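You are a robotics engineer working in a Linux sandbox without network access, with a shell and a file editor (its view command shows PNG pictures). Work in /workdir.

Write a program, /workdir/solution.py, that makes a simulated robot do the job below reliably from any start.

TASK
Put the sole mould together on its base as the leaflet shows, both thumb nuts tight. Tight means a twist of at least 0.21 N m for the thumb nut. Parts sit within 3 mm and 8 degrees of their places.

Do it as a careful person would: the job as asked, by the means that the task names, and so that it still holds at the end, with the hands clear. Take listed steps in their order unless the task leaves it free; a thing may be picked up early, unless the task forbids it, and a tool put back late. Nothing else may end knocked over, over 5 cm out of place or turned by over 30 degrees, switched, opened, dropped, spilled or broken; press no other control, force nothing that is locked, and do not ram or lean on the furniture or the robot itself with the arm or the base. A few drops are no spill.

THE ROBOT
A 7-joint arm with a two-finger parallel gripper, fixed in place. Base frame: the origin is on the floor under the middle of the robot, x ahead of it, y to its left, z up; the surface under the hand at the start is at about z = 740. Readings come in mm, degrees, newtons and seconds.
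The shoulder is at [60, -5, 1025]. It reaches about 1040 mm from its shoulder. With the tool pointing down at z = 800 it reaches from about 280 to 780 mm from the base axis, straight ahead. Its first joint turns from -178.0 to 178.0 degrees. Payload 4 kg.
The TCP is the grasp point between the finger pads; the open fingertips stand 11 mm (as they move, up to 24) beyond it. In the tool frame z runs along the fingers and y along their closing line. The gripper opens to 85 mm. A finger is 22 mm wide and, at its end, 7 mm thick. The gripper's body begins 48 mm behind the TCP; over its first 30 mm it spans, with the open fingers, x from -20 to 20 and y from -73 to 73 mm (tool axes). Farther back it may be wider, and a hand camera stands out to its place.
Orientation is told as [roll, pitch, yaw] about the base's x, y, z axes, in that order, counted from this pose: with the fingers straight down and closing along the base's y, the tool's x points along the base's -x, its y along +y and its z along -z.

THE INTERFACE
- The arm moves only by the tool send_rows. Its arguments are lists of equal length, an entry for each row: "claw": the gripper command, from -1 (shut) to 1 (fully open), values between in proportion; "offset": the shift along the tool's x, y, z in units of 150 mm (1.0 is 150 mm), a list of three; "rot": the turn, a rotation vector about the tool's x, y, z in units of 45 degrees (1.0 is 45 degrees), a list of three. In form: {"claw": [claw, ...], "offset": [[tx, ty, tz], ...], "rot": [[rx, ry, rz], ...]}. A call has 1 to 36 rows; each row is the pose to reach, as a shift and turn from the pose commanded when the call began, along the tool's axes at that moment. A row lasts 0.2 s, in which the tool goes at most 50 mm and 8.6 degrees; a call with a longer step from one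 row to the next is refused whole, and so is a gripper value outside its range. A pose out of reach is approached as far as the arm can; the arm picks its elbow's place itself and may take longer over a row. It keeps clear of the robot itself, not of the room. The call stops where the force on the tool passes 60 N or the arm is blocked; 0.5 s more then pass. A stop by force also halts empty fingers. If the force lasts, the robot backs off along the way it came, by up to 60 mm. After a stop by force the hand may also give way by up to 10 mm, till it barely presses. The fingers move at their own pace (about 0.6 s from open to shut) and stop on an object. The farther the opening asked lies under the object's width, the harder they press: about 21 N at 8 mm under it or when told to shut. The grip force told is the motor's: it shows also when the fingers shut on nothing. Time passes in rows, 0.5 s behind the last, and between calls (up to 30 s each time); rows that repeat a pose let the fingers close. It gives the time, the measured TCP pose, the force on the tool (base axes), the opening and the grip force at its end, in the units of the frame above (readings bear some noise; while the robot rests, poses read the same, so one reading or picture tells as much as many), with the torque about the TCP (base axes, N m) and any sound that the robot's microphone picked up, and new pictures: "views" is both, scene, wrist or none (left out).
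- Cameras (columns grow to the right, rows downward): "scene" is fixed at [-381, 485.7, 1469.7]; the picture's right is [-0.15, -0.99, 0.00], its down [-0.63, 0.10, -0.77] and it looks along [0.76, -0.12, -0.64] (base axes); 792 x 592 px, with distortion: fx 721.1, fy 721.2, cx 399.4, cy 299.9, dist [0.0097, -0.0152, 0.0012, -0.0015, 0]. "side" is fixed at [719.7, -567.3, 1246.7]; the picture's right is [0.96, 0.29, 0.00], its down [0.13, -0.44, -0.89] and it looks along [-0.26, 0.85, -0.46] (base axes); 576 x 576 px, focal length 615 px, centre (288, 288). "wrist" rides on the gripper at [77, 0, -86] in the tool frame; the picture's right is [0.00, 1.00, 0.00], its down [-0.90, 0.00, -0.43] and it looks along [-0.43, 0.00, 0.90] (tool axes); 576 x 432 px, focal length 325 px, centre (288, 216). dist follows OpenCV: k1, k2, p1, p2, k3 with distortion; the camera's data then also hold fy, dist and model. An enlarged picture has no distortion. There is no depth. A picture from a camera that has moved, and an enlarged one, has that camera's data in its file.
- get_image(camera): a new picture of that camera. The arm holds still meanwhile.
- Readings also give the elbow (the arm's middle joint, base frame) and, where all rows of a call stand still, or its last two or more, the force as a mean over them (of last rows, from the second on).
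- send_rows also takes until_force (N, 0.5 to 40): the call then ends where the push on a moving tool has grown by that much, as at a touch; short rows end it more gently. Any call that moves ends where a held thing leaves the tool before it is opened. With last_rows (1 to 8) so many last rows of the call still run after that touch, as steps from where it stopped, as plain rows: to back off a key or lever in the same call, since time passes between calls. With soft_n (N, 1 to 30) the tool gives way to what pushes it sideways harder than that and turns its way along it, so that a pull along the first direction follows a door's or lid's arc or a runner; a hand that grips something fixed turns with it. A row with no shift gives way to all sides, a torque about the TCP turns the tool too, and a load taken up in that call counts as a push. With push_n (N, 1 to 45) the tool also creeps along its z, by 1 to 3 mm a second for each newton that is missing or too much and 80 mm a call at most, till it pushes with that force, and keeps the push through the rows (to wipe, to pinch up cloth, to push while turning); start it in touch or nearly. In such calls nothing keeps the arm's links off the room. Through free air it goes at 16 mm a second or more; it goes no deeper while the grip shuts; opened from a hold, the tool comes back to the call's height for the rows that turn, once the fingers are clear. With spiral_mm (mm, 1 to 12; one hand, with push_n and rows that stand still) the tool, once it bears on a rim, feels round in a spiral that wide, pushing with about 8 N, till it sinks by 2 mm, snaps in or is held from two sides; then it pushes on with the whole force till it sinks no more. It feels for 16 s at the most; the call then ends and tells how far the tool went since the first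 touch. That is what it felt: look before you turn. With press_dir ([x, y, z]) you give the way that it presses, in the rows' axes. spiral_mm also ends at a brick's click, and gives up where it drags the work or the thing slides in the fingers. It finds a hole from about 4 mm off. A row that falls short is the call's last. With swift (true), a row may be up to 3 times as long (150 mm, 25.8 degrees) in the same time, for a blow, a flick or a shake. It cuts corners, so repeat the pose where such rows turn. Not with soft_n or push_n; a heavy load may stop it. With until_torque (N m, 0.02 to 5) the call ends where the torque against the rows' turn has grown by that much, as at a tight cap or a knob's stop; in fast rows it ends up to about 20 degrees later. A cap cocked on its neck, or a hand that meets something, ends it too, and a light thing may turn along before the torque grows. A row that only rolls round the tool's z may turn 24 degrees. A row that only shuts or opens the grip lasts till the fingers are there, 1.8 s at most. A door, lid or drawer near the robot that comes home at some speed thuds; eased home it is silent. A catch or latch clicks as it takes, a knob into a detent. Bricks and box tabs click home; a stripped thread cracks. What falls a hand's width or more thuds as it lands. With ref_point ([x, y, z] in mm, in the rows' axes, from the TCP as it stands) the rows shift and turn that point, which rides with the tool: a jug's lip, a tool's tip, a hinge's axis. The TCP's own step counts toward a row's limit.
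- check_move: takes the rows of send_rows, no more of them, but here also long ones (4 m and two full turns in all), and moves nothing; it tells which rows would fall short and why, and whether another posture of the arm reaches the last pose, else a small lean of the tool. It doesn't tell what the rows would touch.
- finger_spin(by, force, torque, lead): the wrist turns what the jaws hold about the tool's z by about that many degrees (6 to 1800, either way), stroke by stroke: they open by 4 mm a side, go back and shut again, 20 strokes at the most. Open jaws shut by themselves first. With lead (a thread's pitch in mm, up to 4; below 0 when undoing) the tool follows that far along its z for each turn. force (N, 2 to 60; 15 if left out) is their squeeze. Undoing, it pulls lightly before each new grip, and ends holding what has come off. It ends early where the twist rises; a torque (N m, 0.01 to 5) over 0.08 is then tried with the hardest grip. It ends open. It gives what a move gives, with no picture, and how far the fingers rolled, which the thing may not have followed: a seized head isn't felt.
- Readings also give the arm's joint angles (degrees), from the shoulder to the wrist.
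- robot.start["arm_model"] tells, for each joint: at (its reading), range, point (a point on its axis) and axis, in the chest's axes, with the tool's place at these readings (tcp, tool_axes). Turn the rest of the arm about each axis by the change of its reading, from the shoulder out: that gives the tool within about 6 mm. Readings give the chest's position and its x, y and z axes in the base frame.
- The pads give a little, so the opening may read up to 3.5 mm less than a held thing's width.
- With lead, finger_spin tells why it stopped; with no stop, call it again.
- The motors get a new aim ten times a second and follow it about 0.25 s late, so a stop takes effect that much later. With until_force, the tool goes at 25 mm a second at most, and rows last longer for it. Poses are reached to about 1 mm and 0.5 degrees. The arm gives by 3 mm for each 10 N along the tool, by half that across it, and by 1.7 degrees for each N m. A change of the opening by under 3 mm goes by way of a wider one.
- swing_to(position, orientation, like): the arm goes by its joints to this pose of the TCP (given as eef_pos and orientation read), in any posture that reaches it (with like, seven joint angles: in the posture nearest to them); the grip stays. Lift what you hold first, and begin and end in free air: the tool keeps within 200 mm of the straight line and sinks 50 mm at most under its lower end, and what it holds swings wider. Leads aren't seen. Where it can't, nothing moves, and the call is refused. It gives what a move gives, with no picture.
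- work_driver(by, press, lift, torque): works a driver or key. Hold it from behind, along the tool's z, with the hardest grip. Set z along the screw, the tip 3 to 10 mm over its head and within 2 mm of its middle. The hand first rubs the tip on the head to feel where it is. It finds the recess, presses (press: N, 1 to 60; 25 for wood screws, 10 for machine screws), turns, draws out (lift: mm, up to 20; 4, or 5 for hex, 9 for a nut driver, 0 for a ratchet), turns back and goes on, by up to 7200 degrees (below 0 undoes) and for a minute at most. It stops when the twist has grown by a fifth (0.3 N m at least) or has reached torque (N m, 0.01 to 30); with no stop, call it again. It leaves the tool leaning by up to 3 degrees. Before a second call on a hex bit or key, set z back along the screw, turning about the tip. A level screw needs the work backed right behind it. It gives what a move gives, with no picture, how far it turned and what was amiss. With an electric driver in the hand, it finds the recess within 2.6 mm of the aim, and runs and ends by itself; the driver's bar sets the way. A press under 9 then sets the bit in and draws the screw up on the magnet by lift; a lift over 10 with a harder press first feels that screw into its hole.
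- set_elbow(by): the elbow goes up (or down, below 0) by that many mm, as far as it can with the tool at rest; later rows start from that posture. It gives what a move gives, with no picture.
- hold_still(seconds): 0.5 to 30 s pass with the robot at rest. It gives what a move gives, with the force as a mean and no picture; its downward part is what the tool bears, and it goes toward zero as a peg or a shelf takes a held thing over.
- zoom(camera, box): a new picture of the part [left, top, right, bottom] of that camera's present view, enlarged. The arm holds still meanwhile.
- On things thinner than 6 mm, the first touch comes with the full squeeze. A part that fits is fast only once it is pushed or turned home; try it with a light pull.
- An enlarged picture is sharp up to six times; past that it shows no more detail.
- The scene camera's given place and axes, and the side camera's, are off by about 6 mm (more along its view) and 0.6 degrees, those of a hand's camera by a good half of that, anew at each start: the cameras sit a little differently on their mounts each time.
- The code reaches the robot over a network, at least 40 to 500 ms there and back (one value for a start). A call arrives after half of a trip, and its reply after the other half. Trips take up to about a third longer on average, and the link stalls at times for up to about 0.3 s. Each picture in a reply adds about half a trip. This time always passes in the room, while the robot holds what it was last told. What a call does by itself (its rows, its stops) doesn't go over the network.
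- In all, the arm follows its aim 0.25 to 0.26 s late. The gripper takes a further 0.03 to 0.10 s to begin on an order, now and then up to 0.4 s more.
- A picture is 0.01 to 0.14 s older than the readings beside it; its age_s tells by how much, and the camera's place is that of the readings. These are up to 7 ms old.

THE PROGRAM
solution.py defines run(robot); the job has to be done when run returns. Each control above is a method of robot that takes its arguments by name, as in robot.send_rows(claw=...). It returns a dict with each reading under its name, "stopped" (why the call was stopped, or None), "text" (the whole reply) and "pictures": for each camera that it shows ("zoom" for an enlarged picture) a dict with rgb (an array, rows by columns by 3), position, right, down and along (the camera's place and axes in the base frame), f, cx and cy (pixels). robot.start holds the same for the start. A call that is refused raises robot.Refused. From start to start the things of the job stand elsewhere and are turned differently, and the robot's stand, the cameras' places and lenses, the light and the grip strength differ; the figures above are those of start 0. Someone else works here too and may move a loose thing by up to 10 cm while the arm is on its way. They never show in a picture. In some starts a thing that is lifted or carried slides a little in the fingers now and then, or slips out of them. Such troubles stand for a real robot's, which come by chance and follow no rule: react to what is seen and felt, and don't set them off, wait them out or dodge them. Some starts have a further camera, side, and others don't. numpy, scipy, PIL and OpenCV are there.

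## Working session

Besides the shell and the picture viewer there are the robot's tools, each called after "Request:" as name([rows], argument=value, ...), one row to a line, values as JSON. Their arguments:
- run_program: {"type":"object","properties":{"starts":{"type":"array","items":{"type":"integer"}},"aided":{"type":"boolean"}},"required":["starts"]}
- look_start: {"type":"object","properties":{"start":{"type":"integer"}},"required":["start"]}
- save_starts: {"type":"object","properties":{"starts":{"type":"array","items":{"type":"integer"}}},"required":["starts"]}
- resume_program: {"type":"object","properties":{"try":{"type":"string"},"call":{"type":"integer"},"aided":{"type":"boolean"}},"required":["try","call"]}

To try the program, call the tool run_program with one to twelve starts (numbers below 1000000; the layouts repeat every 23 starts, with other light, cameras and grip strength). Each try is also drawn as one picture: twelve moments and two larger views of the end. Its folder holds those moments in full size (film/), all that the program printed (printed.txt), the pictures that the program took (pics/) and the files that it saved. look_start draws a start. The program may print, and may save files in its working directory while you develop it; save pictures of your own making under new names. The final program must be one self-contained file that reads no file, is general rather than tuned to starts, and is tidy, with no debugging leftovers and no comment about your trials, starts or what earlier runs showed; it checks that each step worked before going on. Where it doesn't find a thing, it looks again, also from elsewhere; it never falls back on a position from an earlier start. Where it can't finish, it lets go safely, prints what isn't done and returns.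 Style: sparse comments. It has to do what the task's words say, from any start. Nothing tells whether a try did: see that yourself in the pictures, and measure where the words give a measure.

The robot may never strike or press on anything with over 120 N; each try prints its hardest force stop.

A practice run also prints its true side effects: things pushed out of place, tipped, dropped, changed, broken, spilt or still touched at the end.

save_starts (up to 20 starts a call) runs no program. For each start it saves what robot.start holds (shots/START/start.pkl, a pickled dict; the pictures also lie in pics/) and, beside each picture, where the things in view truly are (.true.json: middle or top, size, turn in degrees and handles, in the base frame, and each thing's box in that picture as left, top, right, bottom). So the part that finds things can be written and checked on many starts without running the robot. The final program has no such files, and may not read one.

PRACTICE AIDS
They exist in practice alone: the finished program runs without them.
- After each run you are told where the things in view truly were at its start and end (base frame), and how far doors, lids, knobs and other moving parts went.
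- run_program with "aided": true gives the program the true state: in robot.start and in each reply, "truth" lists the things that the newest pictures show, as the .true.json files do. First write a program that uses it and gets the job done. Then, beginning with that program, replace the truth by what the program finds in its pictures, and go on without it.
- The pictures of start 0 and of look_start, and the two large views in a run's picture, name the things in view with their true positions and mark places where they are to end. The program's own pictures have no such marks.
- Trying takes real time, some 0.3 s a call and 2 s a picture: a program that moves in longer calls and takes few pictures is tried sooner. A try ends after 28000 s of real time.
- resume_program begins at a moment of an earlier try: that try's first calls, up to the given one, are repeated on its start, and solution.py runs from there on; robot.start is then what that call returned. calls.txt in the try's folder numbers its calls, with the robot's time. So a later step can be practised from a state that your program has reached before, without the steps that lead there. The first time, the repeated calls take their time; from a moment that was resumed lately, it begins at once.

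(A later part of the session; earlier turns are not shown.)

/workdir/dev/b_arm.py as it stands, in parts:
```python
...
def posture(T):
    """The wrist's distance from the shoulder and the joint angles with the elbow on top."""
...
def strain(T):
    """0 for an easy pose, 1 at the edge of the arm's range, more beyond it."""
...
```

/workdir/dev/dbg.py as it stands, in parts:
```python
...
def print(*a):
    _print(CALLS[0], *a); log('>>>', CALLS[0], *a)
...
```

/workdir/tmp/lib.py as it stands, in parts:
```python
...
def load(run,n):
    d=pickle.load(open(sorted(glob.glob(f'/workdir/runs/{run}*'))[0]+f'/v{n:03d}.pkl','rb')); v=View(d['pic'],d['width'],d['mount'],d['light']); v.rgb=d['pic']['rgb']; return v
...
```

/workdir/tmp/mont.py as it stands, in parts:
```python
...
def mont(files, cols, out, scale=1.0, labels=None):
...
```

```bash
cd /workdir/dev; cat dbg.py m1.py ed.py; cat ../tmp/anom.py ../tmp/lib.py
```

```text
import pickle, time, sys
np.set_printoptions(precision=1, suppress=True, linewidth=220)
LOG = []
_vi = View.__init__
def _init(self, picture, width, mount, light=None):
    _vi(self, picture, width, mount, light); self.n = len(LOG)
    LOG.append(self.n)
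    pickle.dump(dict(pic=picture, width=width, mount=mount, light=light), open(f'v{self.n:03d}.pkl', 'wb'))
View.__init__ = _init
CALLS = [0]
class Counting:
    def __init__(self, robot): self._r = robot; self.start = robot.start; self.Refused = robot.Refused
    def __getattr__(self, name):
        f = getattr(self._r, name)
        def g(**k):
            r = f(**k); CALLS[0] += 1
            st = r.get('stopped')
            extra = [l for l in r['text'].splitlines() if l != st and any(w in l.lower() for w in ('sound', 'short', 'reach', 'heard'))]
            if st and 'as much as was asked' not in st or extra: log('    !', CALLS[0], name, st, extra, r.get('eef_pos'))
            return r
        return g
def log(*a):
    with open('log.txt', 'a') as f: _print(*a, file=f)
_print = print
def print(*a):
    _print(CALLS[0], *a); log('>>>', CALLS[0], *a)
FITS = []
def note(self, what, *a):
    arm = self.arm; tag = f'{CALLS[0]:3d} {what:7s}'
    if a and isinstance(a[0], Fit):
        f = a[0]; ref = a[1].pose if isinstance(a[1], Thing) else f.view.tool @ a[1]
        FITS.append(dict(what=what, n=f.view.n, shape=f.shape.name, guess=ref, pose=f.pose, q=f.quality, load=arm.load)); pickle.dump(FITS, open('fits.pkl', 'wb'))
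        extra = ('F', arm.force, np.array(arm.reply['wrist_torque']) * 100, 'w', arm.width) if what == 'held' else ()
        log(tag, f'v{f.view.n} {f.shape.name} q{f.quality:.2f} u{f.support:.2f} s{f.seen:.2f}', unscrew(inv(ref) @ f.pose), *extra)
    elif what == 'plan':
        p = a[0]; log(tag, f'cost {p.cost:.2f} w{p.width} tilt {slant(p.grip @ DOWN):.0f} lean {np.degrees(np.arcsin(p.grip[2, 1])):.0f} open {p.opening}', '' if a[1] else 'RELAY')
    elif what == 'seen':
        log(tag, f'v{a[0].n}', a[1].shape.name, unscrew(inv(a[2]) @ a[1].pose)[[0, 1, 5]], a[1].pose[:3, 3])
    elif what == 'stock':
        log(tag, f'v{len(LOG)}', 'missing', [s.name for s in SEARCH_ORDER if self.missing(s)]); save_state(self, f'c{CALLS[0]}')
    elif a and isinstance(a[0], np.ndarray) and a[0].shape == (4, 4):
        log(tag, 'err', arm.pose[:3, 3] - a[0][:3, 3], unscrew(inv(a[0]) @ arm.pose)[3:], 'F', arm.force, 'w', arm.width, arm.reply['grip_force'], 't', arm.reply['t'], *a[1:])
    else: log(tag, *a)
Job.note = note
SHAPES = {s.name: s for s in list(globals().values()) if isinstance(s, Shape)}
def save_state(job, step):
    d = {k: v for k, v in job.__dict__.items() if k not in ('robot', 'arm', 'things', 'base', 'off_table', 'views', 'held')}
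    d['arm'] = {k: v for k, v in job.arm.__dict__.items() if k not in ('robot', 'reply')}
    d['reply'] = {k: v for k, v in job.arm.reply.items() if k != 'pictures'}
    d['things'] = [(t.shape.name, t.place, job.things.index(t.host) if t.host else None) for t in job.things]
    d['calls'] = CALLS[0]; d['step'] = step
    pickle.dump(d, open(f'state{step}.pkl', 'wb'))
def load_state(robot):
    import base64, zlib
    d = pickle.loads(zlib.decompress(base64.b64decode(STATE)))
    job = Job.__new__(Job); job.robot = robot; job.arm = Arm.__new__(Arm); job.arm.__dict__.update(d.pop('arm')); job.arm.robot = robot; job.arm.reply = d.pop('reply')
    T = d.pop('things'); job.things = [Thing(SHAPES[n], p) for n, p, h in T]; job.held = None
    for t, (n, p, h) in zip(job.things, T): t.host = None if h is None else job.things[h]
    job.base = job.things[0]; CALLS[0] = d.pop('calls'); step = d.pop('step'); job.__dict__.update(d)
    job.take_stock([])
    return job, step
STATE = None
def run(robot):
    t0 = time.time()
    if STATE: job, first = load_state(Counting(robot))
    else:
        job, first = Job(Counting(robot)), 0
        job.survey(); log('mount', unscrew(job.mount), 'base', unscrew(job.base.pose))
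    try:
        for k in range(first, 18):
            save_state(job, k); log('==', k, STEPS[k][0].name, round(time.time() - t0))
            job.do(*STEPS[k])
        print('done', round(time.time() - t0))
    except (Stuck, Trouble) as e:
        print('STUCK', k, e)
import re
def sub(f,a,b,n=1):
    s=open('/workdir/dev/'+f).read(); assert a in s,(f,a); open('/workdir/dev/'+f,'w').write(s.replace(a,b,n))
def swap(f,name,new):
    """replace a def/class (by name) with new text"""
    s=open('/workdir/dev/'+f).read()
    m=re.search(r'^( *)(def|class) '+name+r'\b.*?(?=^\1\S|^ {0,3}\S|\Z)' if False else r'^( *)(def|class) '+name+r'\b',s,re.M); assert m,name
    ind=len(m.group(1)); lines=s[m.start():].split('\n'); k=1
    while k<len(lines) and (not lines[k].strip() or len(lines[k])-len(lines[k].lstrip())>ind): k+=1
    while not lines[k-1].strip(): k-=1
    open('/workdir/dev/'+f,'w').write(s[:m.start()]+new.strip('\n')+'\n'+'\n'.join(lines[k:]))
import sys,re,glob
def nums(s): return [float(x) for x in re.findall(r'-?\d+\.?\d*',s)]
for d in sys.argv[1:]:
    print('#####',d)
    step=''; shown=True
    for l in open(d+'/log.txt'):
        l=l.rstrip(); w=l.split(); show=False
        if l.startswith('=='): step=l; shown=False; continue
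        if l.startswith(('    !','>>>','mount')): show='torque grew' not in l and 'it sank' not in l
        elif len(w)>1:
            k=w[1]; br=re.findall(r'\[([^\]]*)\]',l)
            q=float(re.search(r' q(\d\.\d+)',l).group(1)) if re.search(r' q(\d\.\d+)',l) else 1
            if k=='held': v=nums(br[0]); show=q<(0.4 if 'pin' in l else 0.7) or max(map(abs,v[:3]))>1.8 or max(map(abs,v[3:]))>2.5
            elif k=='placed': v=nums(br[0]); show=q<0.55 or max(map(abs,v[:3]))>2.2
            elif k=='track': v=nums(br[0]); show=(q<0.6 and ' s0.0' not in l) or (max(map(abs,v[:2]))>1.6 and q>0.6)
            elif k=='seen': v=nums(br[0]); show=max(map(abs,v[:2]))>3
            elif k=='down': show=abs(nums(br[0])[2])>1.8
            elif k=='grip': show=max(map(abs,nums(br[0])))>2.3
            elif k=='plan': show=float(w[3])>5 or 'RELAY' in l
            elif k=='stock': show='[]' not in l
            elif k in('turned','twist'): show=False
            else: show=True
        if show:
            if not shown: print(step); shown=True
            print(re.sub(r'  +',' ',l.replace('; the commanded pose is now the measured one',''))[:170])
import pickle,sys,time,glob
src=''.join(open('/workdir/dev/'+f).read() for f in ('a_base.py','b_arm.py','c_shapes.py','d_vision.py','e_plan.py','f_job.py'))
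exec(compile(src,'lib','exec'))
from mont import mont
np.set_printoptions(precision=2,suppress=True,linewidth=200)
def paint(view,rgb,bodies=(),s=1,hand=True,hidden=None):
    im=cv2.resize(rgb[...,::-1],None,fx=s,fy=s,interpolation=cv2.INTER_CUBIC)
    if hand:
        for c in cv2.findContours(view.hand,cv2.RETR_LIST,cv2.CHAIN_APPROX_NONE)[0]: cv2.polylines(im,[(c*s).astype(np.int32)],True,(255,255,0))
    for shape,T in bodies:
        e,_=view.edges(shape,T,view.hand if hidden is None else hidden)
        for u,k in zip(view.project(apply(T,e[:,:3]))*s-.5,e[:,6]):
            cv2.circle(im,(int(u[0]*16),int(u[1]*16)),10,[(0,0,255),(255,0,255),(0,255,255)][int(k)],-1,cv2.LINE_AA,4)
    return im
M0=screw([2.22,0.09,4.52,0.05,0,0.12])
def load(run,n):
    d=pickle.load(open(sorted(glob.glob(f'/workdir/runs/{run}*'))[0]+f'/v{n:03d}.pkl','rb')); v=View(d['pic'],d['width'],d['mount'],d['light']); v.rgb=d['pic']['rgb']; return v
def crop(f,size=380,zoom=1.3,marks=True):
    v,s=f.view,f.shape
    c=v.project(apply(f.pose,[0,0,s.height/2])); h=int(max(20,max(s.reach,s.height*.4)*v.f/norm(v.eye-f.pose[:3,3])*zoom)); k=size/2/h
    A=np.array([[k,0,size/2-k*(c[0]-.5)-.5],[0,k,size/2-k*(c[1]-.5)-.5]])
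    im=cv2.warpAffine(v.rgb[...,::-1],A,(size,size),flags=cv2.INTER_CUBIC)
    P=lambda u:tuple((((u-c)*k+size/2-.5)*16).astype(int).tolist())
    if hasattr(f,'points'):
        for u,m,ok in zip(v.project(apply(f.pose,f.points)),f.marks,f.found):
            if ok and marks: cv2.line(im,P(u),P(m),(0,255,0),1,cv2.LINE_AA,4)
            cv2.circle(im,P(u),16,(0,0,255) if ok else (255,0,0),-1,cv2.LINE_AA,4)
    cv2.putText(im,f'{f.quality:.2f}',(5,size-8),0,.6,(255,255,255),2)
    return im
SH={s.name:s for s in list(globals().values()) if isinstance(s,Shape)}
def fits(run):
    return pickle.load(open(sorted(glob.glob(f'/workdir/runs/{run}*'))[0]+'/fits.pkl','rb'))
def show(v,shape,T,size=380,zoom=1.3,text='',hidden=None,floor=0):
    f=Fit.__new__(Fit); f.view,f.shape,f.pose,f.quality=v,shape,T,0
    e,_=v.edges(shape,T,v.hidden() if hidden is None else hidden,floor); f.points=e[:,:3]; f.found=np.ones(len(e),bool); f.marks=np.zeros((len(e),2))
    im=crop(f,size,zoom,False); im[-28:,:60]=0; cv2.putText(im,text,(5,size-8),0,.5,(255,255,255),1); return im
```

Request:
run_program(starts=[1,2,4,19])

```text
start 1: the program ran to its end; ended at 567 s after 295 calls; force stops 0; side effects: none; picture: runs/018_start1/film.png
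truly, at the start (base frame, mm): mould base middle [483.0, 538.0, 776.0], turned -23.0 degrees; heel insert middle [332.0, 474.0, 746.0], turned 4.0 degrees; waist insert middle [527.0, 142.0, 746.0], turned -80.0 degrees; ball insert middle [403.0, 379.0, 746.0], turned -109.0 degrees; toe insert middle [297.0, 384.0, 746.0], turned 132.0 degrees; heel core middle [190.0, 494.0, 744.0], turned -69.0 degrees; size plug middle [236.0, 443.0, 750.0], turned 62.0 degrees; guide pin middle [559.0, 312.0, 769.0], turned -47.0 degrees; guide pin middle [593.0, 275.0, 769.0], turned -47.0 degrees; guide pin middle [627.0, 238.0, 769.0], turned -47.0 degrees; guide pin middle [661.0, 202.0, 769.0], turned -47.0 degrees; side frame middle [205.0, 652.0, 752.0], turned -48.0 degrees; side frame middle [297.0, 775.0, 752.0], turned 168.0 degrees; mould lid middle [773.0, 328.0, 752.0], turned -136.0 degrees; sprue bush middle [419.0, 240.0, 753.0], turned 129.0 degrees; washer middle [539.0, 259.0, 769.0], turned -47.0 degrees
truly, at the end (base frame, mm): mould base middle [483.0, 538.0, 776.0], turned -23.0 degrees; heel insert middle [432.0, 557.0, 766.0], turned -23.0 degrees; waist insert middle [468.0, 541.0, 766.0], turned -23.0 degrees; ball insert middle [504.0, 530.0, 766.0], turned -23.0 degrees; toe insert middle [538.0, 518.0, 766.0], turned -23.0 degrees; heel core middle [432.0, 558.0, 776.0], turned 157.0 degrees; size plug middle [468.0, 541.0, 770.0], turned -109.0 degrees; guide pin middle [401.0, 533.0, 771.0], turned -25.0 degrees; guide pin middle [429.0, 600.0, 770.0], turned 36.0 degrees; guide pin middle [538.0, 476.0, 771.0], turned 141.0 degrees; guide pin middle [565.0, 543.0, 770.0], turned 81.0 degrees; side frame middle [474.0, 514.0, 772.0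], turned -23.0 degrees; side frame middle [301.0, 794.0, 752.0], turned 169.0 degrees; mould lid middle [773.0, 328.0, 752.0], turned -136.0 degrees; sprue bush middle [419.0, 240.0, 753.0], turned 129.0 degrees; washer middle [539.0, 259.0, 769.0], turned -47.0 degrees
232 Trying again: the red side frame is not where it was.
241 Trying again: the red side frame is not where it was.
250 Trying again: the red side frame is not where it was.
259 Trying again: the red side frame is not where it was.
273 Trying again: the fingers missed the red side frame.
287 Trying again: the fingers missed the red side frame.
295 STUCK 11 the red side frame could not be put in

start 2: the program ran to its end; ended at 163 s after 90 calls; force stops 0; side effects: none; picture: runs/018_start2/film.png
truly, at the start (base frame, mm): mould base middle [409.0, 524.0, 776.0], turned 135.0 degrees; heel insert middle [432.0, 82.0, 746.0], turned -95.0 degrees; waist insert middle [559.0, 268.0, 746.0], turned 145.0 degrees; ball insert middle [268.0, 386.0, 746.0], turned -150.0 degrees; toe insert middle [591.0, 88.0, 746.0], turned -6.0 degrees; heel core middle [199.0, 291.0, 744.0], turned 41.0 degrees; size plug middle [306.0, 663.0, 750.0], turned -29.0 degrees; guide pin middle [444.0, 277.0, 769.0], turned -45.0 degrees; guide pin middle [479.0, 241.0, 769.0], turned -45.0 degrees; guide pin middle [515.0, 206.0, 769.0], turned -45.0 degrees; guide pin middle [550.0, 170.0, 769.0], turned -45.0 degrees; side frame middle [99.0, 516.0, 752.0], turned -161.0 degrees; side frame middle [203.0, 719.0, 752.0], turned -129.0 degrees; mould lid middle [694.0, 278.0, 752.0], turned -46.0 degrees; sprue bush middle [645.0, 124.0, 753.0], turned 113.0 degrees; washer middle [426.0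, 224.0, 769.0], turned -45.0 degrees
truly, at the end (base frame, mm): mould base middle [409.0, 524.0, 776.0], turned 135.0 degrees; heel insert middle [432.0, 82.0, 746.0], turned -95.0 degrees; waist insert middle [406.0, 516.0, 766.0], turned -37.0 degrees; ball insert middle [268.0, 386.0, 746.0], turned -150.0 degrees; toe insert middle [591.0, 88.0, 746.0], turned -6.0 degrees; heel core middle [199.0, 291.0, 744.0], turned 41.0 degrees; size plug middle [306.0, 663.0, 750.0], turned -29.0 degrees; guide pin middle [444.0, 277.0, 769.0], turned -45.0 degrees; guide pin middle [479.0, 241.0, 769.0], turned -45.0 degrees; guide pin middle [515.0, 206.0, 769.0], turned -45.0 degrees; guide pin middle [550.0, 170.0, 769.0], turned -45.0 degrees; side frame middle [99.0, 516.0, 752.0], turned -161.0 degrees; side frame middle [203.0, 719.0, 752.0], turned -129.0 degrees; mould lid middle [694.0, 278.0, 752.0], turned -46.0 degrees; sprue bush middle [645.0, 124.0, 753.0], turned 113.0 degrees; washer middle [426.0, 224.0, 769.0], turned -45.0 degrees
36 Trying again: the part slipped out of the fingers.
90 STUCK 0 the waist insert was not found

start 4: the program ran to its end; ended at 594 s after 311 calls; force stops 0; side effects: none; picture: runs/018_start4/film.png
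truly, at the start (base frame, mm): mould base middle [228.0, -487.0, 776.0], turned -137.0 degrees; heel insert middle [318.0, -131.0, 746.0], turned 94.0 degrees; waist insert middle [48.0, -427.0, 746.0], turned -116.0 degrees; ball insert middle [349.0, -343.0, 746.0], turned 172.0 degrees; toe insert middle [-10.0, -511.0, 746.0], turned -104.0 degrees; heel core middle [292.0, -249.0, 744.0], turned 10.0 degrees; size plug middle [102.0, -298.0, 750.0], turned -96.0 degrees; guide pin middle [80.0, -628.0, 769.0], turned -136.0 degrees; guide pin middle [44.0, -663.0, 769.0], turned -136.0 degrees; guide pin middle [8.0, -698.0, 769.0], turned -136.0 degrees; guide pin middle [-28.0, -733.0, 769.0], turned -136.0 degrees; side frame middle [473.0, -252.0, 752.0], turned -111.0 degrees; side frame middle [597.0, -372.0, 752.0], turned -48.0 degrees; mould lid middle [124.0, -835.0, 752.0], turned 155.0 degrees; sprue bush middle [81.0, -492.0, 753.0], turned 122.0 degrees; washer middle [27.0, -609.0, 769.0], turned -136.0 degrees
truly, at the end (base frame, mm): mould base middle [228.0, -487.0, 776.0], turned -137.0 degrees; heel insert middle [266.0, -448.0, 766.0], turned -137.0 degrees; waist insert middle [236.0, -474.0, 766.0], turned -137.0 degrees; ball insert middle [211.0, -502.0, 766.0], turned -137.0 degrees; toe insert middle [187.0, -528.0, 766.0], turned -137.0 degrees; heel core middle [265.0, -449.0, 776.0], turned -137.0 degrees; size plug middle [237.0, -475.0, 770.0], turned -176.0 degrees; guide pin middle [257.0, -410.0, 770.0], turned -108.0 degrees; guide pin middle [306.0, -462.0, 770.0], turned -108.0 degrees; guide pin middle [149.0, -511.0, 770.0], turned -92.0 degrees; guide pin middle [198.0, -564.0, 770.0], turned 148.0 degrees;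 side frame middle [211.0, -469.0, 772.0], turned -137.0 degrees; side frame middle [245.0, -504.0, 772.0], turned -137.0 degrees; mould lid middle [227.0, -487.0, 796.0], turned -137.0 degrees; sprue bush middle [227.0, -487.0, 806.0], turned 165.0 degrees; washer middle [304.0, -416.0, 794.0], turned -99.0 degrees
311 STUCK 14 the washer is not in its seat

start 19: the program ran to its end; ended at 832 s after 409 calls; force stops 0; side effects: none; picture: runs/018_start19/film.png
truly, at the start (base frame, mm): mould base middle [487.0, 541.0, 776.0], turned 48.0 degrees; heel insert middle [273.0, 513.0, 746.0], turned -80.0 degrees; waist insert middle [304.0, 374.0, 746.0], turned 50.0 degrees; ball insert middle [414.0, 731.0, 746.0], turned -124.0 degrees; toe insert middle [540.0, 373.0, 746.0], turned -50.0 degrees; heel core middle [400.0, 644.0, 744.0], turned -154.0 degrees; size plug middle [228.0, 593.0, 750.0], turned 168.0 degrees; guide pin middle [568.0, 289.0, 769.0], turned -47.0 degrees; guide pin middle [602.0, 253.0, 769.0], turned -47.0 degrees; guide pin middle [637.0, 216.0, 769.0], turned -47.0 degrees; guide pin middle [671.0, 180.0, 769.0], turned -47.0 degrees; side frame middle [285.0, 742.0, 752.0], turned -120.0 degrees; side frame middle [97.0, 770.0, 752.0], turned 24.0 degrees; mould lid middle [739.0, 331.0, 752.0], turned -53.0 degrees; sprue bush middle [390.0, 377.0, 753.0], turned -129.0 degrees; washer middle [549.0, 236.0, 769.0], turned -47.0 degrees
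truly, at the end (base frame, mm): mould base middle [487.0, 541.0, 776.0], turned 48.0 degrees; heel insert middle [452.0, 499.0, 766.0], turned 48.0 degrees; waist insert middle [480.0, 528.0, 766.0], turned 48.0 degrees; ball insert middle [501.0, 557.0, 766.0], turned 48.0 degrees; toe insert middle [524.0, 585.0, 766.0], turned 49.0 degrees; heel core middle [452.0, 499.0, 776.0], turned -132.0 degrees; size plug middle [478.0, 528.0, 770.0], turned 153.0 degrees; guide pin middle [464.0, 462.0, 770.0], turned -14.0 degrees; guide pin middle [411.0, 510.0, 770.0], turned -14.0 degrees; guide pin middle [563.0, 572.0, 770.0], turned 63.0 degrees; guide pin middle [509.0, 620.0, 770.0], turned 76.0 degrees; side frame middle [505.0, 524.0, 772.0], turned 48.0 degrees; side frame middle [469.0, 557.0, 772.0], turned 48.0 degrees; mould lid middle [487.0, 541.0, 796.0], turned 48.0 degrees; sprue bush middle [487.0, 542.0, 806.0], turned 114.0 degrees; washer middle [418.0, 464.0, 794.0], turned -19.0 degrees
321 Trying again: the part slipped out of the fingers.
409 STUCK 14 the washer is not in its seat
```

```bash
cd /workdir; python3 tmp/anom.py runs/018_start1 runs/018_start2 runs/018_start4 runs/018_start19; ls runs/018_start1 | grep -v '^v[0-9]' | head -50
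```

```text
##### runs/018_start1
mount [ 1.3 1.8 -7.1 0.3 0.3 -0.6] base [483.9 538.8 741.3 0. 0. -22. ]
== 0 waist insert 70
 41 down err [-0. 0.2 8.4] [-0.1 -0. -0. ] F [ 0.3 -0.6 -0.5] w 36.8 29.0 t 93.8 [0. 0.]
== 1 heel insert 98
 60 down err [-0. 0.2 9.6] [ 0.1 -0.2 -0.1] F [ 0.2 0.3 -0.2] w 38.3 28.8 t 126.2 [0. 0.]
== 2 toe insert 124
 79 down err [ 0.1 -0. 9.8] [-0.2 0.1 0.2] F [ 0.2 -0.5 0.8] w 53.2 28.8 t 164.3 [0. 0.]
== 4 heel core 177
115 down err [0.1 1.6 6.4] [ 0.2 -0. 0.1] F [0.3 0.2 0.1] w 20.0 29.1 t 230.5 [0. 0.]
== 11 red side frame 353
230 plan cost 4.44 w34.7 tilt 21 lean -21 open 50.7 RELAY
 ! 231 send_rows None ['out of reach, approached as far as the arm can: row 9 (row 9: joint 4 at its end (1 is at the shoulder); short by 8.0 mm and 4.0 degrees)'] [415.9
>>> 232 Trying again: the red side frame is not where it was.
239 plan cost 4.43 w34.7 tilt 21 lean -21 open 50.7 RELAY
 ! 240 send_rows None ['out of reach, approached as far as the arm can: row 3 (row 3: joint 4 at its end (1 is at the shoulder); short by 6.0 mm and 4.0 degrees)'] [390.5
>>> 241 Trying again: the red side frame is not where it was.
248 plan cost 4.43 w34.7 tilt 21 lean -21 open 50.7 RELAY
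 ! 249 send_rows None ['out of reach, approached as far as the arm can: row 3 (row 3: joint 4 at its end (1 is at the shoulder); short by 6.0 mm and 4.0 degrees)'] [362.4
>>> 250 Trying again: the red side frame is not where it was.
257 plan cost 4.43 w34.7 tilt 21 lean -21 open 50.7 RELAY
 ! 258 send_rows None ['out of reach, approached as far as the arm can: row 3 (row 3: joint 4 at its end (1 is at the shoulder); short by 6.0 mm and 4.0 degrees)'] [340.1
>>> 259 Trying again: the red side frame is not where it was.
266 plan cost 4.43 w34.7 tilt 21 lean 21 open 50.7 RELAY
 ! 272 send_rows stopped in row 2: the held thing left the tool [] [309.9, 758.9, 786.1]
272 grip err [ 0.5 3.3 10.8] [-1. -0.1 0.1] F [-0.2 -0.9 -0.6] w 0.2 20.6 t 527.3
>>> 273 Trying again: the fingers missed the red side frame.
 ! 275 send_rows None ['out of reach, approached as far as the arm can: row 10 (row 10: joint 4 at its end (1 is at the shoulder); short by 4.0 mm and 7.0 degrees)'] [298
281 plan cost 4.61 w34.7 tilt 21 lean -21 open 50.7 RELAY
 ! 282 send_rows None ['out of reach, approached as far as the arm can: row 3 (row 3: joint 4 at its end (1 is at the shoulder); short by 5.0 mm and 4.0 degrees)'] [268.8
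>>> 287 Trying again: the fingers missed the red side frame.
>>> 295 STUCK 11 the red side frame could not be put in
##### runs/018_start2
mount [0.5 3.3 0.6 0.4 0.3 0. ] base [408.3 524.3 739.7 0. 0. 135.1]
== 0 waist insert 78
 ! 36 send_rows stopped in row 17: the held thing left the tool [] [428.3, 512.5, 850.7]
>>> 36 Trying again: the part slipped out of the fingers.
 44 stock v19 missing ['waist insert']
 50 stock v22 missing ['waist insert']
 70 stock v32 missing ['waist insert']
 90 stock v42 missing ['waist insert']
>>> 90 STUCK 0 the waist insert was not found
##### runs/018_start4
mount [-0.8 -2.8 -6.9 0. 0.3 -1.2] base [ 228.2 -487.3 740.4 -0. -0. -136.2]
== 4 heel core 186
112 down err [-0.5 -0.4 6. ] [ 0. -0.1 -0.1] F [-0.1 -0.5 -0.8] w 19.9 23.1 t 227.8 [0. 0.]
== 5 size plug 218
132 down err [-0.2 -0.6 10.6] [-0. -0.2 0.1] F [-0.4 -1.2 -0.1] w 12.1 22.6 t 261.2 [0. 0.]
== 12 lid 404
246 seen v51 lid [ 11.8 35.2 -17.2] [ 100.6 -863.6 740.4]
256 track v54 base q1.00 u1.00 s0.05 [ 1.1 2.4 -0. 0. -0. 0.4]
== 14 washer 494
307 placed v64 washer q0.00 u0.00 s0.00 [-0. -0. 0. -0. -0. 0.]
309 placed v65 washer q0.00 u0.00 s0.00 [ 0. -0. 0. -0. 0. 0.]
311 placed v66 washer q0.00 u0.00 s0.00 [ 0. 0. -0. 0. -0. 0.]
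>>> 311 STUCK 14 the washer is not in its seat
##### runs/018_start19
mount [ 0.5 3.2 -3.2 -0.1 0.3 0.2] base [486. 541.7 740.5 0. 0. 48.2]
== 3 ball insert 147
 81 plan cost 1.69 w54.7 tilt 24 lean 0 open 70.7 RELAY
 86 setdown 1.7390486822584275 [277.3 537.8 740.5 0. 0. -30. ]
== 5 size plug 221
138 held v33 size plug q0.55 u0.74 s0.57 [-0.4 -0.9 -0.3 0. 0.9 0. ] F [-0.5 -0.1 0.6] [-3. 0. 1.] w 11.7
138 slid v33 size plug q0.91 u0.94 s0.63 [-0.4 0.4 -2.8 -0.5 0.7 0. ]
138 slid v33 size plug q1.00 u1.00 s0.63 [-0.4 1.6 -5. -1.2 0.7 0. ]
142 down err [-0.2 -0. 8.5] [-0.2 0.1 -0.1] F [-0.1 -0.6 0. ] w 11.7 21.1 t 298.4 [0. 0.]
144 down err [-0.2 0.3 8.5] [-0.1 0.1 -0.1] F [-1.1 -0.5 0.3] w 11.7 20.8 t 301.8 [0. 0.]
146 down err [ 1.2 -0. 8.5] [-0.1 0.1 -0.1] F [ 0.3 -0.3 0.3] w 11.7 21.3 t 305.2 [0.8 0.1]
148 down err [0.6 0.5 8.6] [-0.1 0.1 -0.1] F [-0.4 -1. 1. ] w 11.7 20.7 t 308.6 [0.4 0.7]
150 down err [-0.4 0.3 8.3] [-0.1 0.1 -0.1] F [ 0.4 -0.8 -0.7] w 11.7 21.0 t 312.0 [-0.4 0.7]
152 down err [-0.8 -1. 8.4] [-0.1 0.1 -0.1] F [-0.3 -0.3 0.3] w 11.7 20.8 t 315.3 [-0.8 -0.1]
154 down err [-0.5 -0.8 8.2] [-0.2 0.1 -0.1] F [ 0.1 -0.6 0.6] w 11.7 20.9 t 318.7 [-0.4 -0.7]
156 down err [-0.3 -0.9 8.3] [-0.2 0.1 -0.1] F [-0.1 -0.5 1. ] w 11.7 20.8 t 322.1 [ 0.4 -0.7]
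162 down err [-0.6 -0.1 8.1] [ 0.3 -0.2 -0.1] F [ 0. -0.9 1. ] w 11.7 20.5 t 332.6 [0. 0.]
164 down err [-0.4 -0. 8.2] [ 0.3 -0.2 -0.1] F [-0.2 0.5 -0.3] w 11.7 20.8 t 335.5 [0. 0.]
166 down err [0.6 0.5 8.1] [ 0.3 -0.2 -0.1] F [-0.5 -1. 0.2] w 11.7 20.4 t 339.1 [0.8 0.1]
168 down err [0.9 0.8 8. ] [ 0.3 -0.2 -0.1] F [-1.1 0.2 0.9] w 11.7 20.4 t 342.5 [0.4 0.7]
170 down err [-0.5 1.1 7.4] [ 0.3 -0.2 -0.1] F [-1.2 0.8 0. ] w 11.7 20.8 t 345.9 [-0.4 0.7]
172 down err [-0.3 0.6 7.9] [ 0.3 -0.2 -0.1] F [-0.4 0.2 1. ] w 11.7 20.6 t 349.1 [-0.8 -0.1]
174 down err [ 0.5 -0.6 8.1] [ 0.3 -0.2 -0.1] F [ 0.6 -0.4 0.7] w 11.7 21.1 t 352.6 [-0.4 -0.7]
176 down err [ 0.6 -0.6 8.1] [ 0.3 -0.2 -0.1] F [-0.8 -1.1 0.7] w 11.7 21.6 t 355.9 [ 0.4 -0.7]
178 down err [1.5 0.9 8. ] [ 0.3 -0.2 -0.1] F [ 0.2 -0.3 1.4] w 11.7 20.8 t 359.2 [1.4 0.7]
180 down err [0.6 1.5 7.8] [ 0.3 -0.2 -0.1] F [0. 0.7 0.5] w 11.7 21.2 t 362.7 [0.5 1.5]
182 down err [0. 1.6 7.3] [ 0.3 -0.2 -0.1] F [-0.7 0. 0. ] w 11.7 20.8 t 366.2 [-0.7 1.4]
184 down err [-0.9 1. -2.8] [ 0.3 -0.4 -0.1] F [-2.4 2.1 0.4] w 11.7 20.9 t 370.9 [-1.5 0.5]
== 6 guide pin 304
201 down err [ 0.3 0.3 14. ] [ 0.2 -0.1 0.3] F [ 0.7 -0.7 0.5] w 10.0 20.5 t 402.2 [0. 0.]
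== 8 guide pin 356
233 held v43 guide pin q0.69 u0.79 s0.73 [0.6 2.1 0. 1.8 0. 0. ] F [ 0.4 -0.6 -0.5] [-3. 0. 0.] w 9.7
== 9 guide pin 382
250 held v46 guide pin q0.56 u0.73 s0.82 [-0.1 2.1 -0.1 2.2 0.2 -0. ] F [-0.1 0.6 -0.9] [-5. -3. -1.] w 10.0
250 slid v46 guide pin q0.79 u0.87 s0.86 [-0.2 2.6 -2.5 1.9 0.2 -0. ]
254 down err [ 0.1 0.3 13.2] [-0.1 -0.1 0.2] F [-0.6 0.1 0.3] w 10.0 20.1 t 513.0 [0. 0.]
256 down err [-0.3 0.1 13.1] [0.1 0. 0.2] F [ 0.1 -0.2 1.2] w 10.0 20.9 t 516.5 [0. 0.]
258 down err [ 1.4 -0.1 13.3] [0.1 0. 0.2] F [-0.8 0.5 0.1] w 10.0 20.3 t 519.9 [0.8 0.1]
260 down err [ 0.4 0.4 13.1] [0.1 0. 0.2] F [-1.1 0.4 1.1] w 10.0 20.9 t 523.4 [0.4 0.7]
262 down err [-0.7 1. 13.2] [0.1 0. 0.2] F [ 0. -0.5 0.1] w 10.0 20.8 t 526.6 [-0.4 0.7]
264 down err [-0.3 -0.6 12.1] [0. 0. 0.2] F [ 0.8 -0.8 0. ] w 10.0 21.1 t 530.1 [-0.8 -0.1]
266 down err [-0.2 -0.3 12.4] [0. 0. 0.2] F [ 0.1 -0.7 0. ] w 10.0 20.4 t 533.4 [-0.8 -0.1]
268 down err [ 0.3 -0.6 11.3] [0. 0. 0.2] F [ 0.6 -1. -1. ] w 10.0 20.5 t 537.1 [0. 0.]
270 down err [-0.5 1. 13.1] [0.1 0.1 0.2] F [ 0.7 0.5 -0.9] w 10.0 21.1 t 540.4 [-0.4 0.7]
272 down err [-0.8 1. 13.5] [0.1 0. 0.2] F [-1.3 -0.8 0.8] w 10.0 20.4 t 543.9 [-1.2 0.6]
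274 down err [-1.6 -0.3 13.3] [0.1 0. 0.2] F [-0.9 -0.1 0.9] w 10.0 20.7 t 547.3 [-1.6 -0.1]
== 10 blue side frame 446
282 plan cost 1.19 w19.2 tilt 16 lean 0 open 35.2 RELAY
287 setdown 1.0422239433724563 [260.9 618.2 740.5 0. 0. 180. ]
== 11 red side frame 509
 ! 321 send_rows stopped in row 17: the held thing left the tool [] [290.3, 638.9, 865.7]
>>> 321 Trying again: the part slipped out of the fingers.
== 14 washer 632
395 down err [-0.1 0.1 20.4] [-0. 0. 0.] F [ 0.4 0.1 -0.4] w 20.6 20.5 t 806.7 [0. 0.]
397 down err [-0.2 -0. 20.6] [-0. 0. 0.] F [0.4 0. 0.8] w 20.6 20.2 t 810.0 [0. 0.]
405 placed v68 washer q0.00 u0.00 s0.00 [ 0. -0. 0. 0. 0. -0.]
407 placed v69 washer q0.00 u0.00 s0.00 [-0. -0. 0. -0. -0. -0.]
409 placed v70 washer q0.00 u0.00 s0.00 [-0. -0. 0. 0. -0. -0.]
>>> 409 STUCK 14 the washer is not in its seat
calls.txt
film
film.png
fits.pkl
log.txt
pics
printed.txt
solution.py
state0.pkl
state1.pkl
state10.pkl
state11.pkl
state2.pkl
state3.pkl
state4.pkl
state5.pkl
state6.pkl
state7.pkl
state8.pkl
state9.pkl
statec239.pkl
statec248.pkl
statec257.pkl
statec266.pkl
statec281.pkl
statec295.pkl
statec30.pkl
```

```bash
cd /workdir; sed -n '/== 11/,$p' runs/018_start1/log.txt | cut -c1-200 | head -50; sed -n '228,275p' runs/018_start1/calls.txt | cut -c1-220 | tail -12; ls runs/018_start1/v*.pkl | tail -3; cat tmp/mont.py
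```

```text
== 11 red side frame 353
230 plan    cost 4.44 w34.7 tilt 21 lean -21 open 50.7 RELAY
    ! 231 send_rows None ['out of reach, approached as far as the arm can: row 9 (row 9: joint 4 at its end (1 is at the shoulder); short by 8.0 mm and 4.0 degrees)'] [415.9, 595.1, 876.4]
>>> 232 Trying again: the red side frame is not where it was.
239 stock   v52 missing []
239 plan    cost 4.43 w34.7 tilt 21 lean -21 open 50.7 RELAY
    ! 240 send_rows None ['out of reach, approached as far as the arm can: row 3 (row 3: joint 4 at its end (1 is at the shoulder); short by 6.0 mm and 4.0 degrees)'] [390.5, 618.6, 906.2]
>>> 241 Trying again: the red side frame is not where it was.
248 stock   v56 missing []
248 plan    cost 4.43 w34.7 tilt 21 lean -21 open 50.7 RELAY
    ! 249 send_rows None ['out of reach, approached as far as the arm can: row 3 (row 3: joint 4 at its end (1 is at the shoulder); short by 6.0 mm and 4.0 degrees)'] [362.4, 631.5, 905.4]
>>> 250 Trying again: the red side frame is not where it was.
257 stock   v60 missing []
257 plan    cost 4.43 w34.7 tilt 21 lean -21 open 50.7 RELAY
    ! 258 send_rows None ['out of reach, approached as far as the arm can: row 3 (row 3: joint 4 at its end (1 is at the shoulder); short by 6.0 mm and 4.0 degrees)'] [340.1, 643.1, 907.1]
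>>> 259 Trying again: the red side frame is not where it was.
266 stock   v64 missing []
266 plan    cost 4.43 w34.7 tilt 21 lean 21 open 50.7 RELAY
269 seen    v64 red side frame [-1.6  0.3  0.6] [295.1 762.6 741.3]
    ! 272 send_rows stopped in row 2: the held thing left the tool; the commanded pose is now the measured one [] [309.9, 758.9, 786.1]
272 grip    err [ 0.5  3.3 10.8] [-1.  -0.1  0.1] F [-0.2 -0.9 -0.6] w 0.2 20.6 t 527.3
>>> 273 Trying again: the fingers missed the red side frame.
    ! 275 send_rows None ['out of reach, approached as far as the arm can: row 10 (row 10: joint 4 at its end (1 is at the shoulder); short by 4.0 mm and 7.0 degrees)'] [298.9, 711.7, 873.2]
281 stock   v68 missing []
281 plan    cost 4.61 w34.7 tilt 21 lean -21 open 50.7 RELAY
    ! 282 send_rows None ['out of reach, approached as far as the arm can: row 3 (row 3: joint 4 at its end (1 is at the shoulder); short by 5.0 mm and 4.0 degrees)'] [268.8, 668.7, 907.1]
283 seen    v68 red side frame [ 0.8 -0.5  0. ] [297.7 783.2 741.3]
286 grip    err [-0.8  0.8 -0. ] [-0.1  0.1  0.1] F [-0.9 -0.1  0.2] w 37.7 29.0 t 554.1
>>> 287 Trying again: the fingers missed the red side frame.
295 stock   v72 missing []
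>>> 295 STUCK 11 the red side frame could not be put in
264 511.7 s get_image
265 514.6 s send_rows
266 514.9 s get_image
267 517.6 s send_rows
268 519.8 s set_elbow
269 520.1 s get_image
270 521.9 s send_rows
271 525.6 s send_rows
272 527.3 s send_rows
273 528.9 s send_rows
274 530.4 s send_rows
275 533.8 s send_rows
runs/018_start1/v069.pkl
runs/018_start1/v070.pkl
runs/018_start1/v071.pkl
import cv2, numpy as np, sys
def mont(files, cols, out, scale=1.0, labels=None):
    ims=[cv2.imread(f) if isinstance(f,str) else f for f in files]
    h=max(i.shape[0] for i in ims); w=max(i.shape[1] for i in ims)
    rows=(len(ims)+cols-1)//cols
    M=np.zeros((rows*h,cols*w,3),np.uint8)
    for k,i in enumerate(ims):
        i=i.copy()
        if labels: cv2.putText(i,str(labels[k]),(5,20),0,0.7,(0,255,255),2)
        M[k//cols*h:k//cols*h+i.shape[0],k%cols*w:k%cols*w+i.shape[1]]=i
    if scale!=1: M=cv2.resize(M,None,fx=scale,fy=scale,interpolation=cv2.INTER_AREA if scale<1 else cv2.INTER_CUBIC)
    cv2.imwrite(out,M)
if __name__=='__main__':
    mont(sys.argv[4:],int(sys.argv[2]),sys.argv[1],float(sys.argv[3]),labels=[f.split('/')[-1][:-4] for f in sys.argv[4:]])
```

View /workdir/runs/018_start2/film.png

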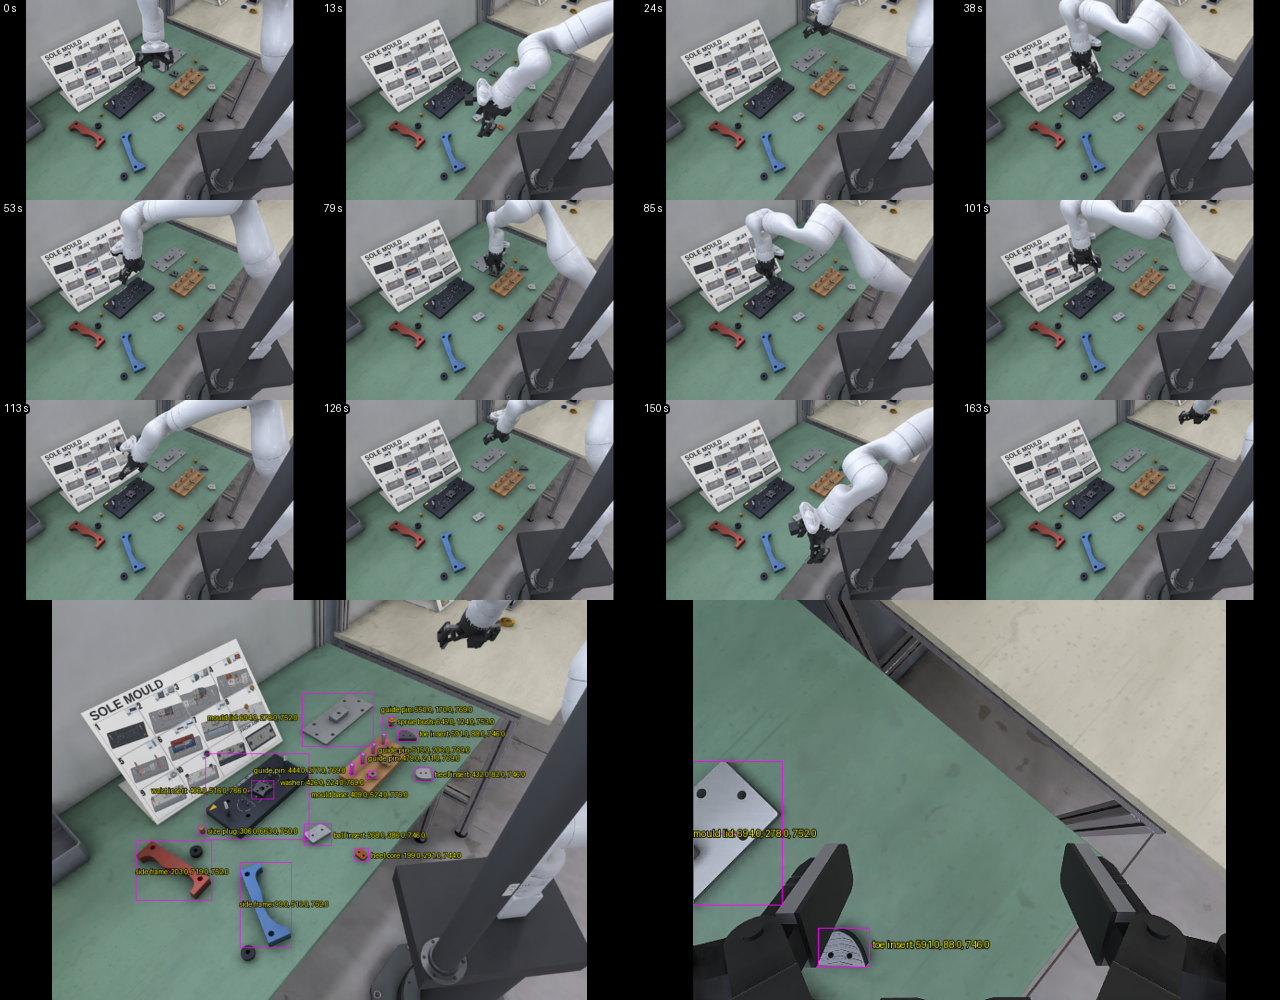

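```bash
cd /workdir/tmp; cat > q1.py <<'E'
from lib import *
ims=[load('018_start2',n).rgb[...,::-1] for n in (16,17,18)]+[load('018_start1',n).rgb[...,::-1] for n in (48,64,68)]
mont(ims,3,'o.png')
E
python3 q1.py; sed -n '1,20p' ../runs/018_start2/log.txt | cut -c1-200
```

```text
 30 stock   v15 missing []
mount [0.5 3.3 0.6 0.4 0.3 0. ] base [408.3 524.3 739.7   0.    0.  135.1]
== 0 waist insert 78
 30 plan    cost 0.39 w36 tilt 0 lean 0 open 52 
 32 seen    v15 waist insert [-0.1  1.   0.1] [558.4 268.  739.7]
 35 grip    err [ 0.7  0.7 -0.3] [ 0.1 -0.2  0.1] F [-0.3 -1.  -0.3] w 36.8 43.3 t 79.3
    ! 36 send_rows stopped in row 17: the held thing left the tool; the commanded pose is now the measured one [] [428.3, 512.5, 850.7]
>>> 36 Trying again: the part slipped out of the fingers.
 44 stock   v19 missing ['waist insert']
 50 stock   v22 missing ['waist insert']
 70 stock   v32 missing ['waist insert']
 90 stock   v42 missing ['waist insert']
>>> 90 STUCK 0 the waist insert was not found
```

View /workdir/tmp/o.png

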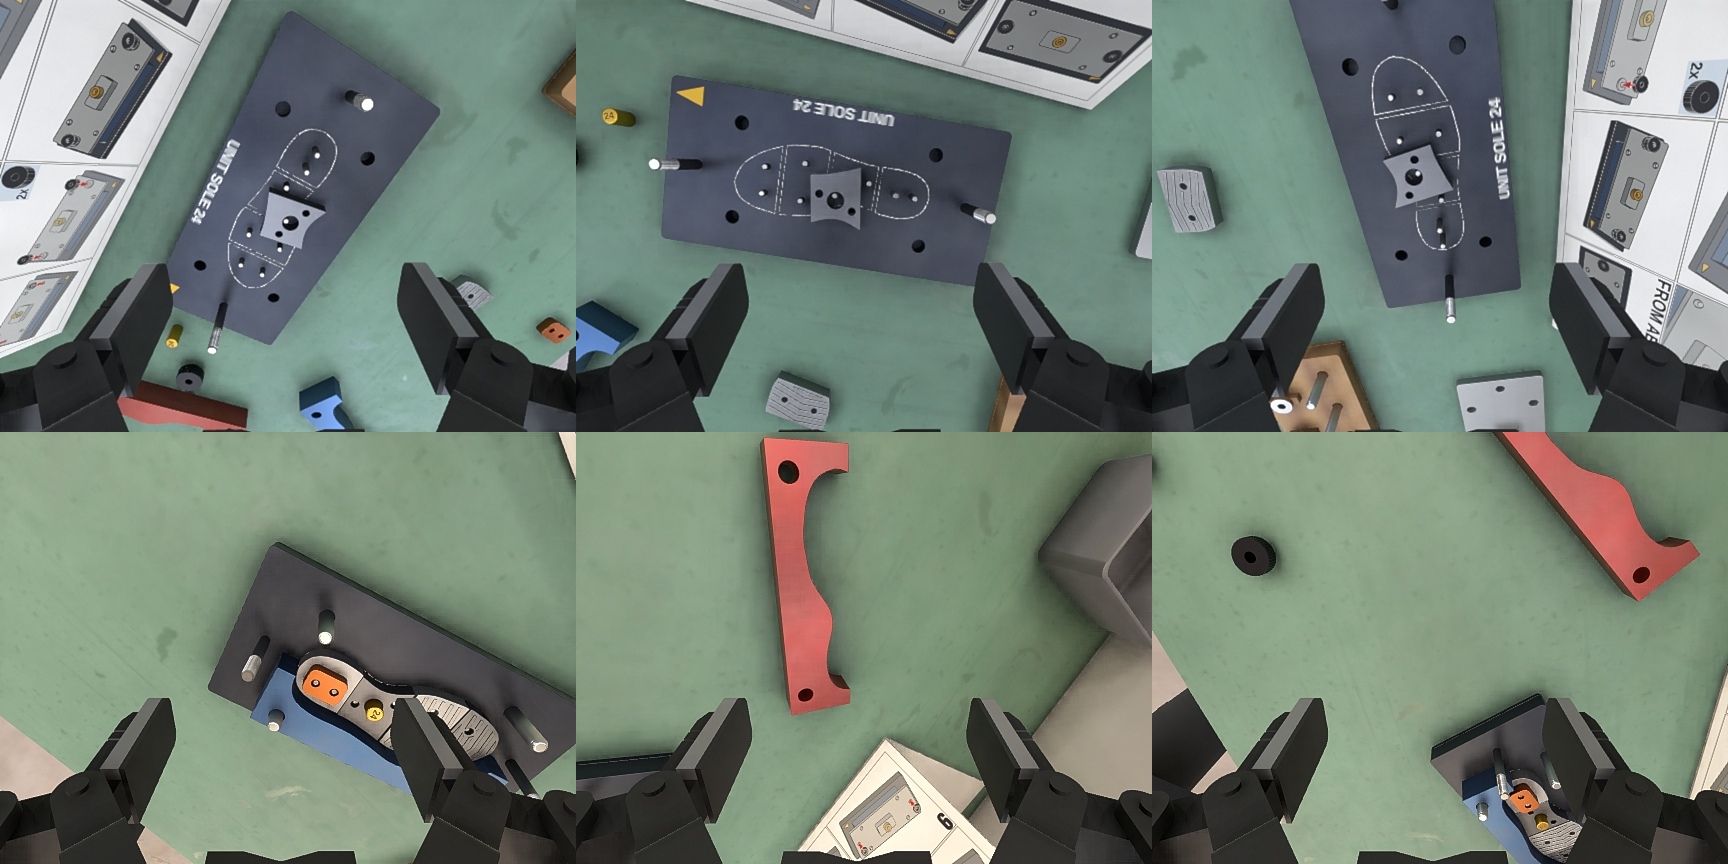

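```bash
cd /workdir; grep -h "held .*\(frame\|lid\)" runs/018_start*/log.txt | cut -c1-170; grep -h "turned\|twists\|spin" runs/015_start2/log.txt | head -3 | cut -c1-200; cd tmp; cat > q2.py <<'E'
from lib import *
for n in (48,52,56,60,68):
    v=load('018_start1',n); print(n, posture(v.tool), strain(v.tool))
E
python3 q2.py
```

```text
219 held    v46 blue side frame q0.91 u0.92 s0.60 [ 0.4  0.4  0.1 -0.   0.2  0.6] F [ 0.9 -0.1 -3.8] [-3. -5.  1.] w 19.5
289 held    v49 blue side frame q0.91 u0.93 s0.67 [-1.5  0.1 -0.3  0.1 -0.1  0.4] F [ 0.3  0.8 -3. ] [1. 6. 2.] w 19.8
304 held    v51 blue side frame q0.75 u0.77 s0.72 [ 0.1 -0.  -0.6  0.   0.3  0.2] F [ 0.3 -0.8 -4. ] [ 4. -7. -3.] w 19.4
336 held    v58 red side frame q0.93 u0.92 s0.72 [ 0.  -0.2 -0.4  0.   0.3 -0. ] F [ 0.1 -0.5 -2.6] [-2.  5. -2.] w 34.6
354 held    v61 lid q1.00 u1.00 s0.67 [ 0.3 -0.5 -0.1 -0.   0.1 -0.1] F [ 0.1 -0.7 -5.1] [-4. -5. -5.] w 59.9
215 held    v46 blue side frame q0.89 u0.90 s0.67 [-0.1 -0.4 -0.4  0.9  0.2  1. ] F [-0.2  0.3 -3. ] [-4.  7.  1.] w 19.7
233 held    v49 red side frame q0.98 u0.95 s0.80 [-0.2 -0.6 -0.2 -0.   0.6  0.6] F [-0.4  0.  -3. ] [ 2.  2. -3.] w 34.4
254 held    v53 lid q0.91 u0.94 s0.54 [ 0.3  0.3 -0.9 -0.5 -0.1  0. ] F [ 0.2  0.3 -5.6] [-3.  4. -1.] w 32.0
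262 held    v57 lid q0.93 u0.95 s0.54 [ 0.1 -0.  -0.1 -0.  -0.1  0. ] F [-0.1 -0.9 -5.2] [-6.  9.  0.] w 32.0
328 turned  err [ 0.3  0.6 -0.6] [-0.  -0.1 -0.1] F [ 0.3  2.4 -0.1] w 28.0 44.2 t 581.4 turned 180 twist 0.06 [0.0, 0.02, 0.06] [54.7, 53.3, 17.5, 64.0, -15.6, 64.8, -97.1]
334 turned  err [ 0.2  0.5 -1. ] [ 0.1 -0.1  0.1] F [1.3 3.8 0. ] w 27.5 44.1 t 593.7 turned 180 twist 0.04 [-0.01, 0.06, 0.04] [34.8, 56.1, -27.4, 62.9, 24.6, 66.2, -121.5]
340 turned  err [ 0.1  1.  -0.5] [-0.1 -0.3 -0. ] F [1.4 2.5 0. ] w 27.8 43.7 t 606.6 turned 180 twist 0.069 [-0.02, 0.07, 0.07] [29.0, 60.2, -43.3, 62.4, 38.8, 70.7, -128.9]
48 (np.float64(735.8254425889285), array([ 56.26,  77.62,   0.  ,   0.  ,  -6.55, 106.97,  35.25])) 1.3478071349684844
52 (np.float64(735.8236544481024), array([ 61.09,  75.04,   0.  ,   0.  ,  -1.92, 106.55,  49.  ])) 1.3477545425912467
56 (np.float64(735.8056984086883), array([ 63.67,  75.06,   0.  ,   0.  ,  -1.63, 106.7 ,  49.1 ])) 1.3472264237849492
60 (np.float64(735.7611895442457), array([ 65.6 ,  74.95,   0.  ,   0.  ,  -2.03, 106.58,  49.11])) 1.3459173395366373
68 (np.float64(735.639098908098), array([ 71.86,  74.94,   0.  ,   0.  ,  -1.75, 106.71,  50.36])) 1.342326438473472
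```

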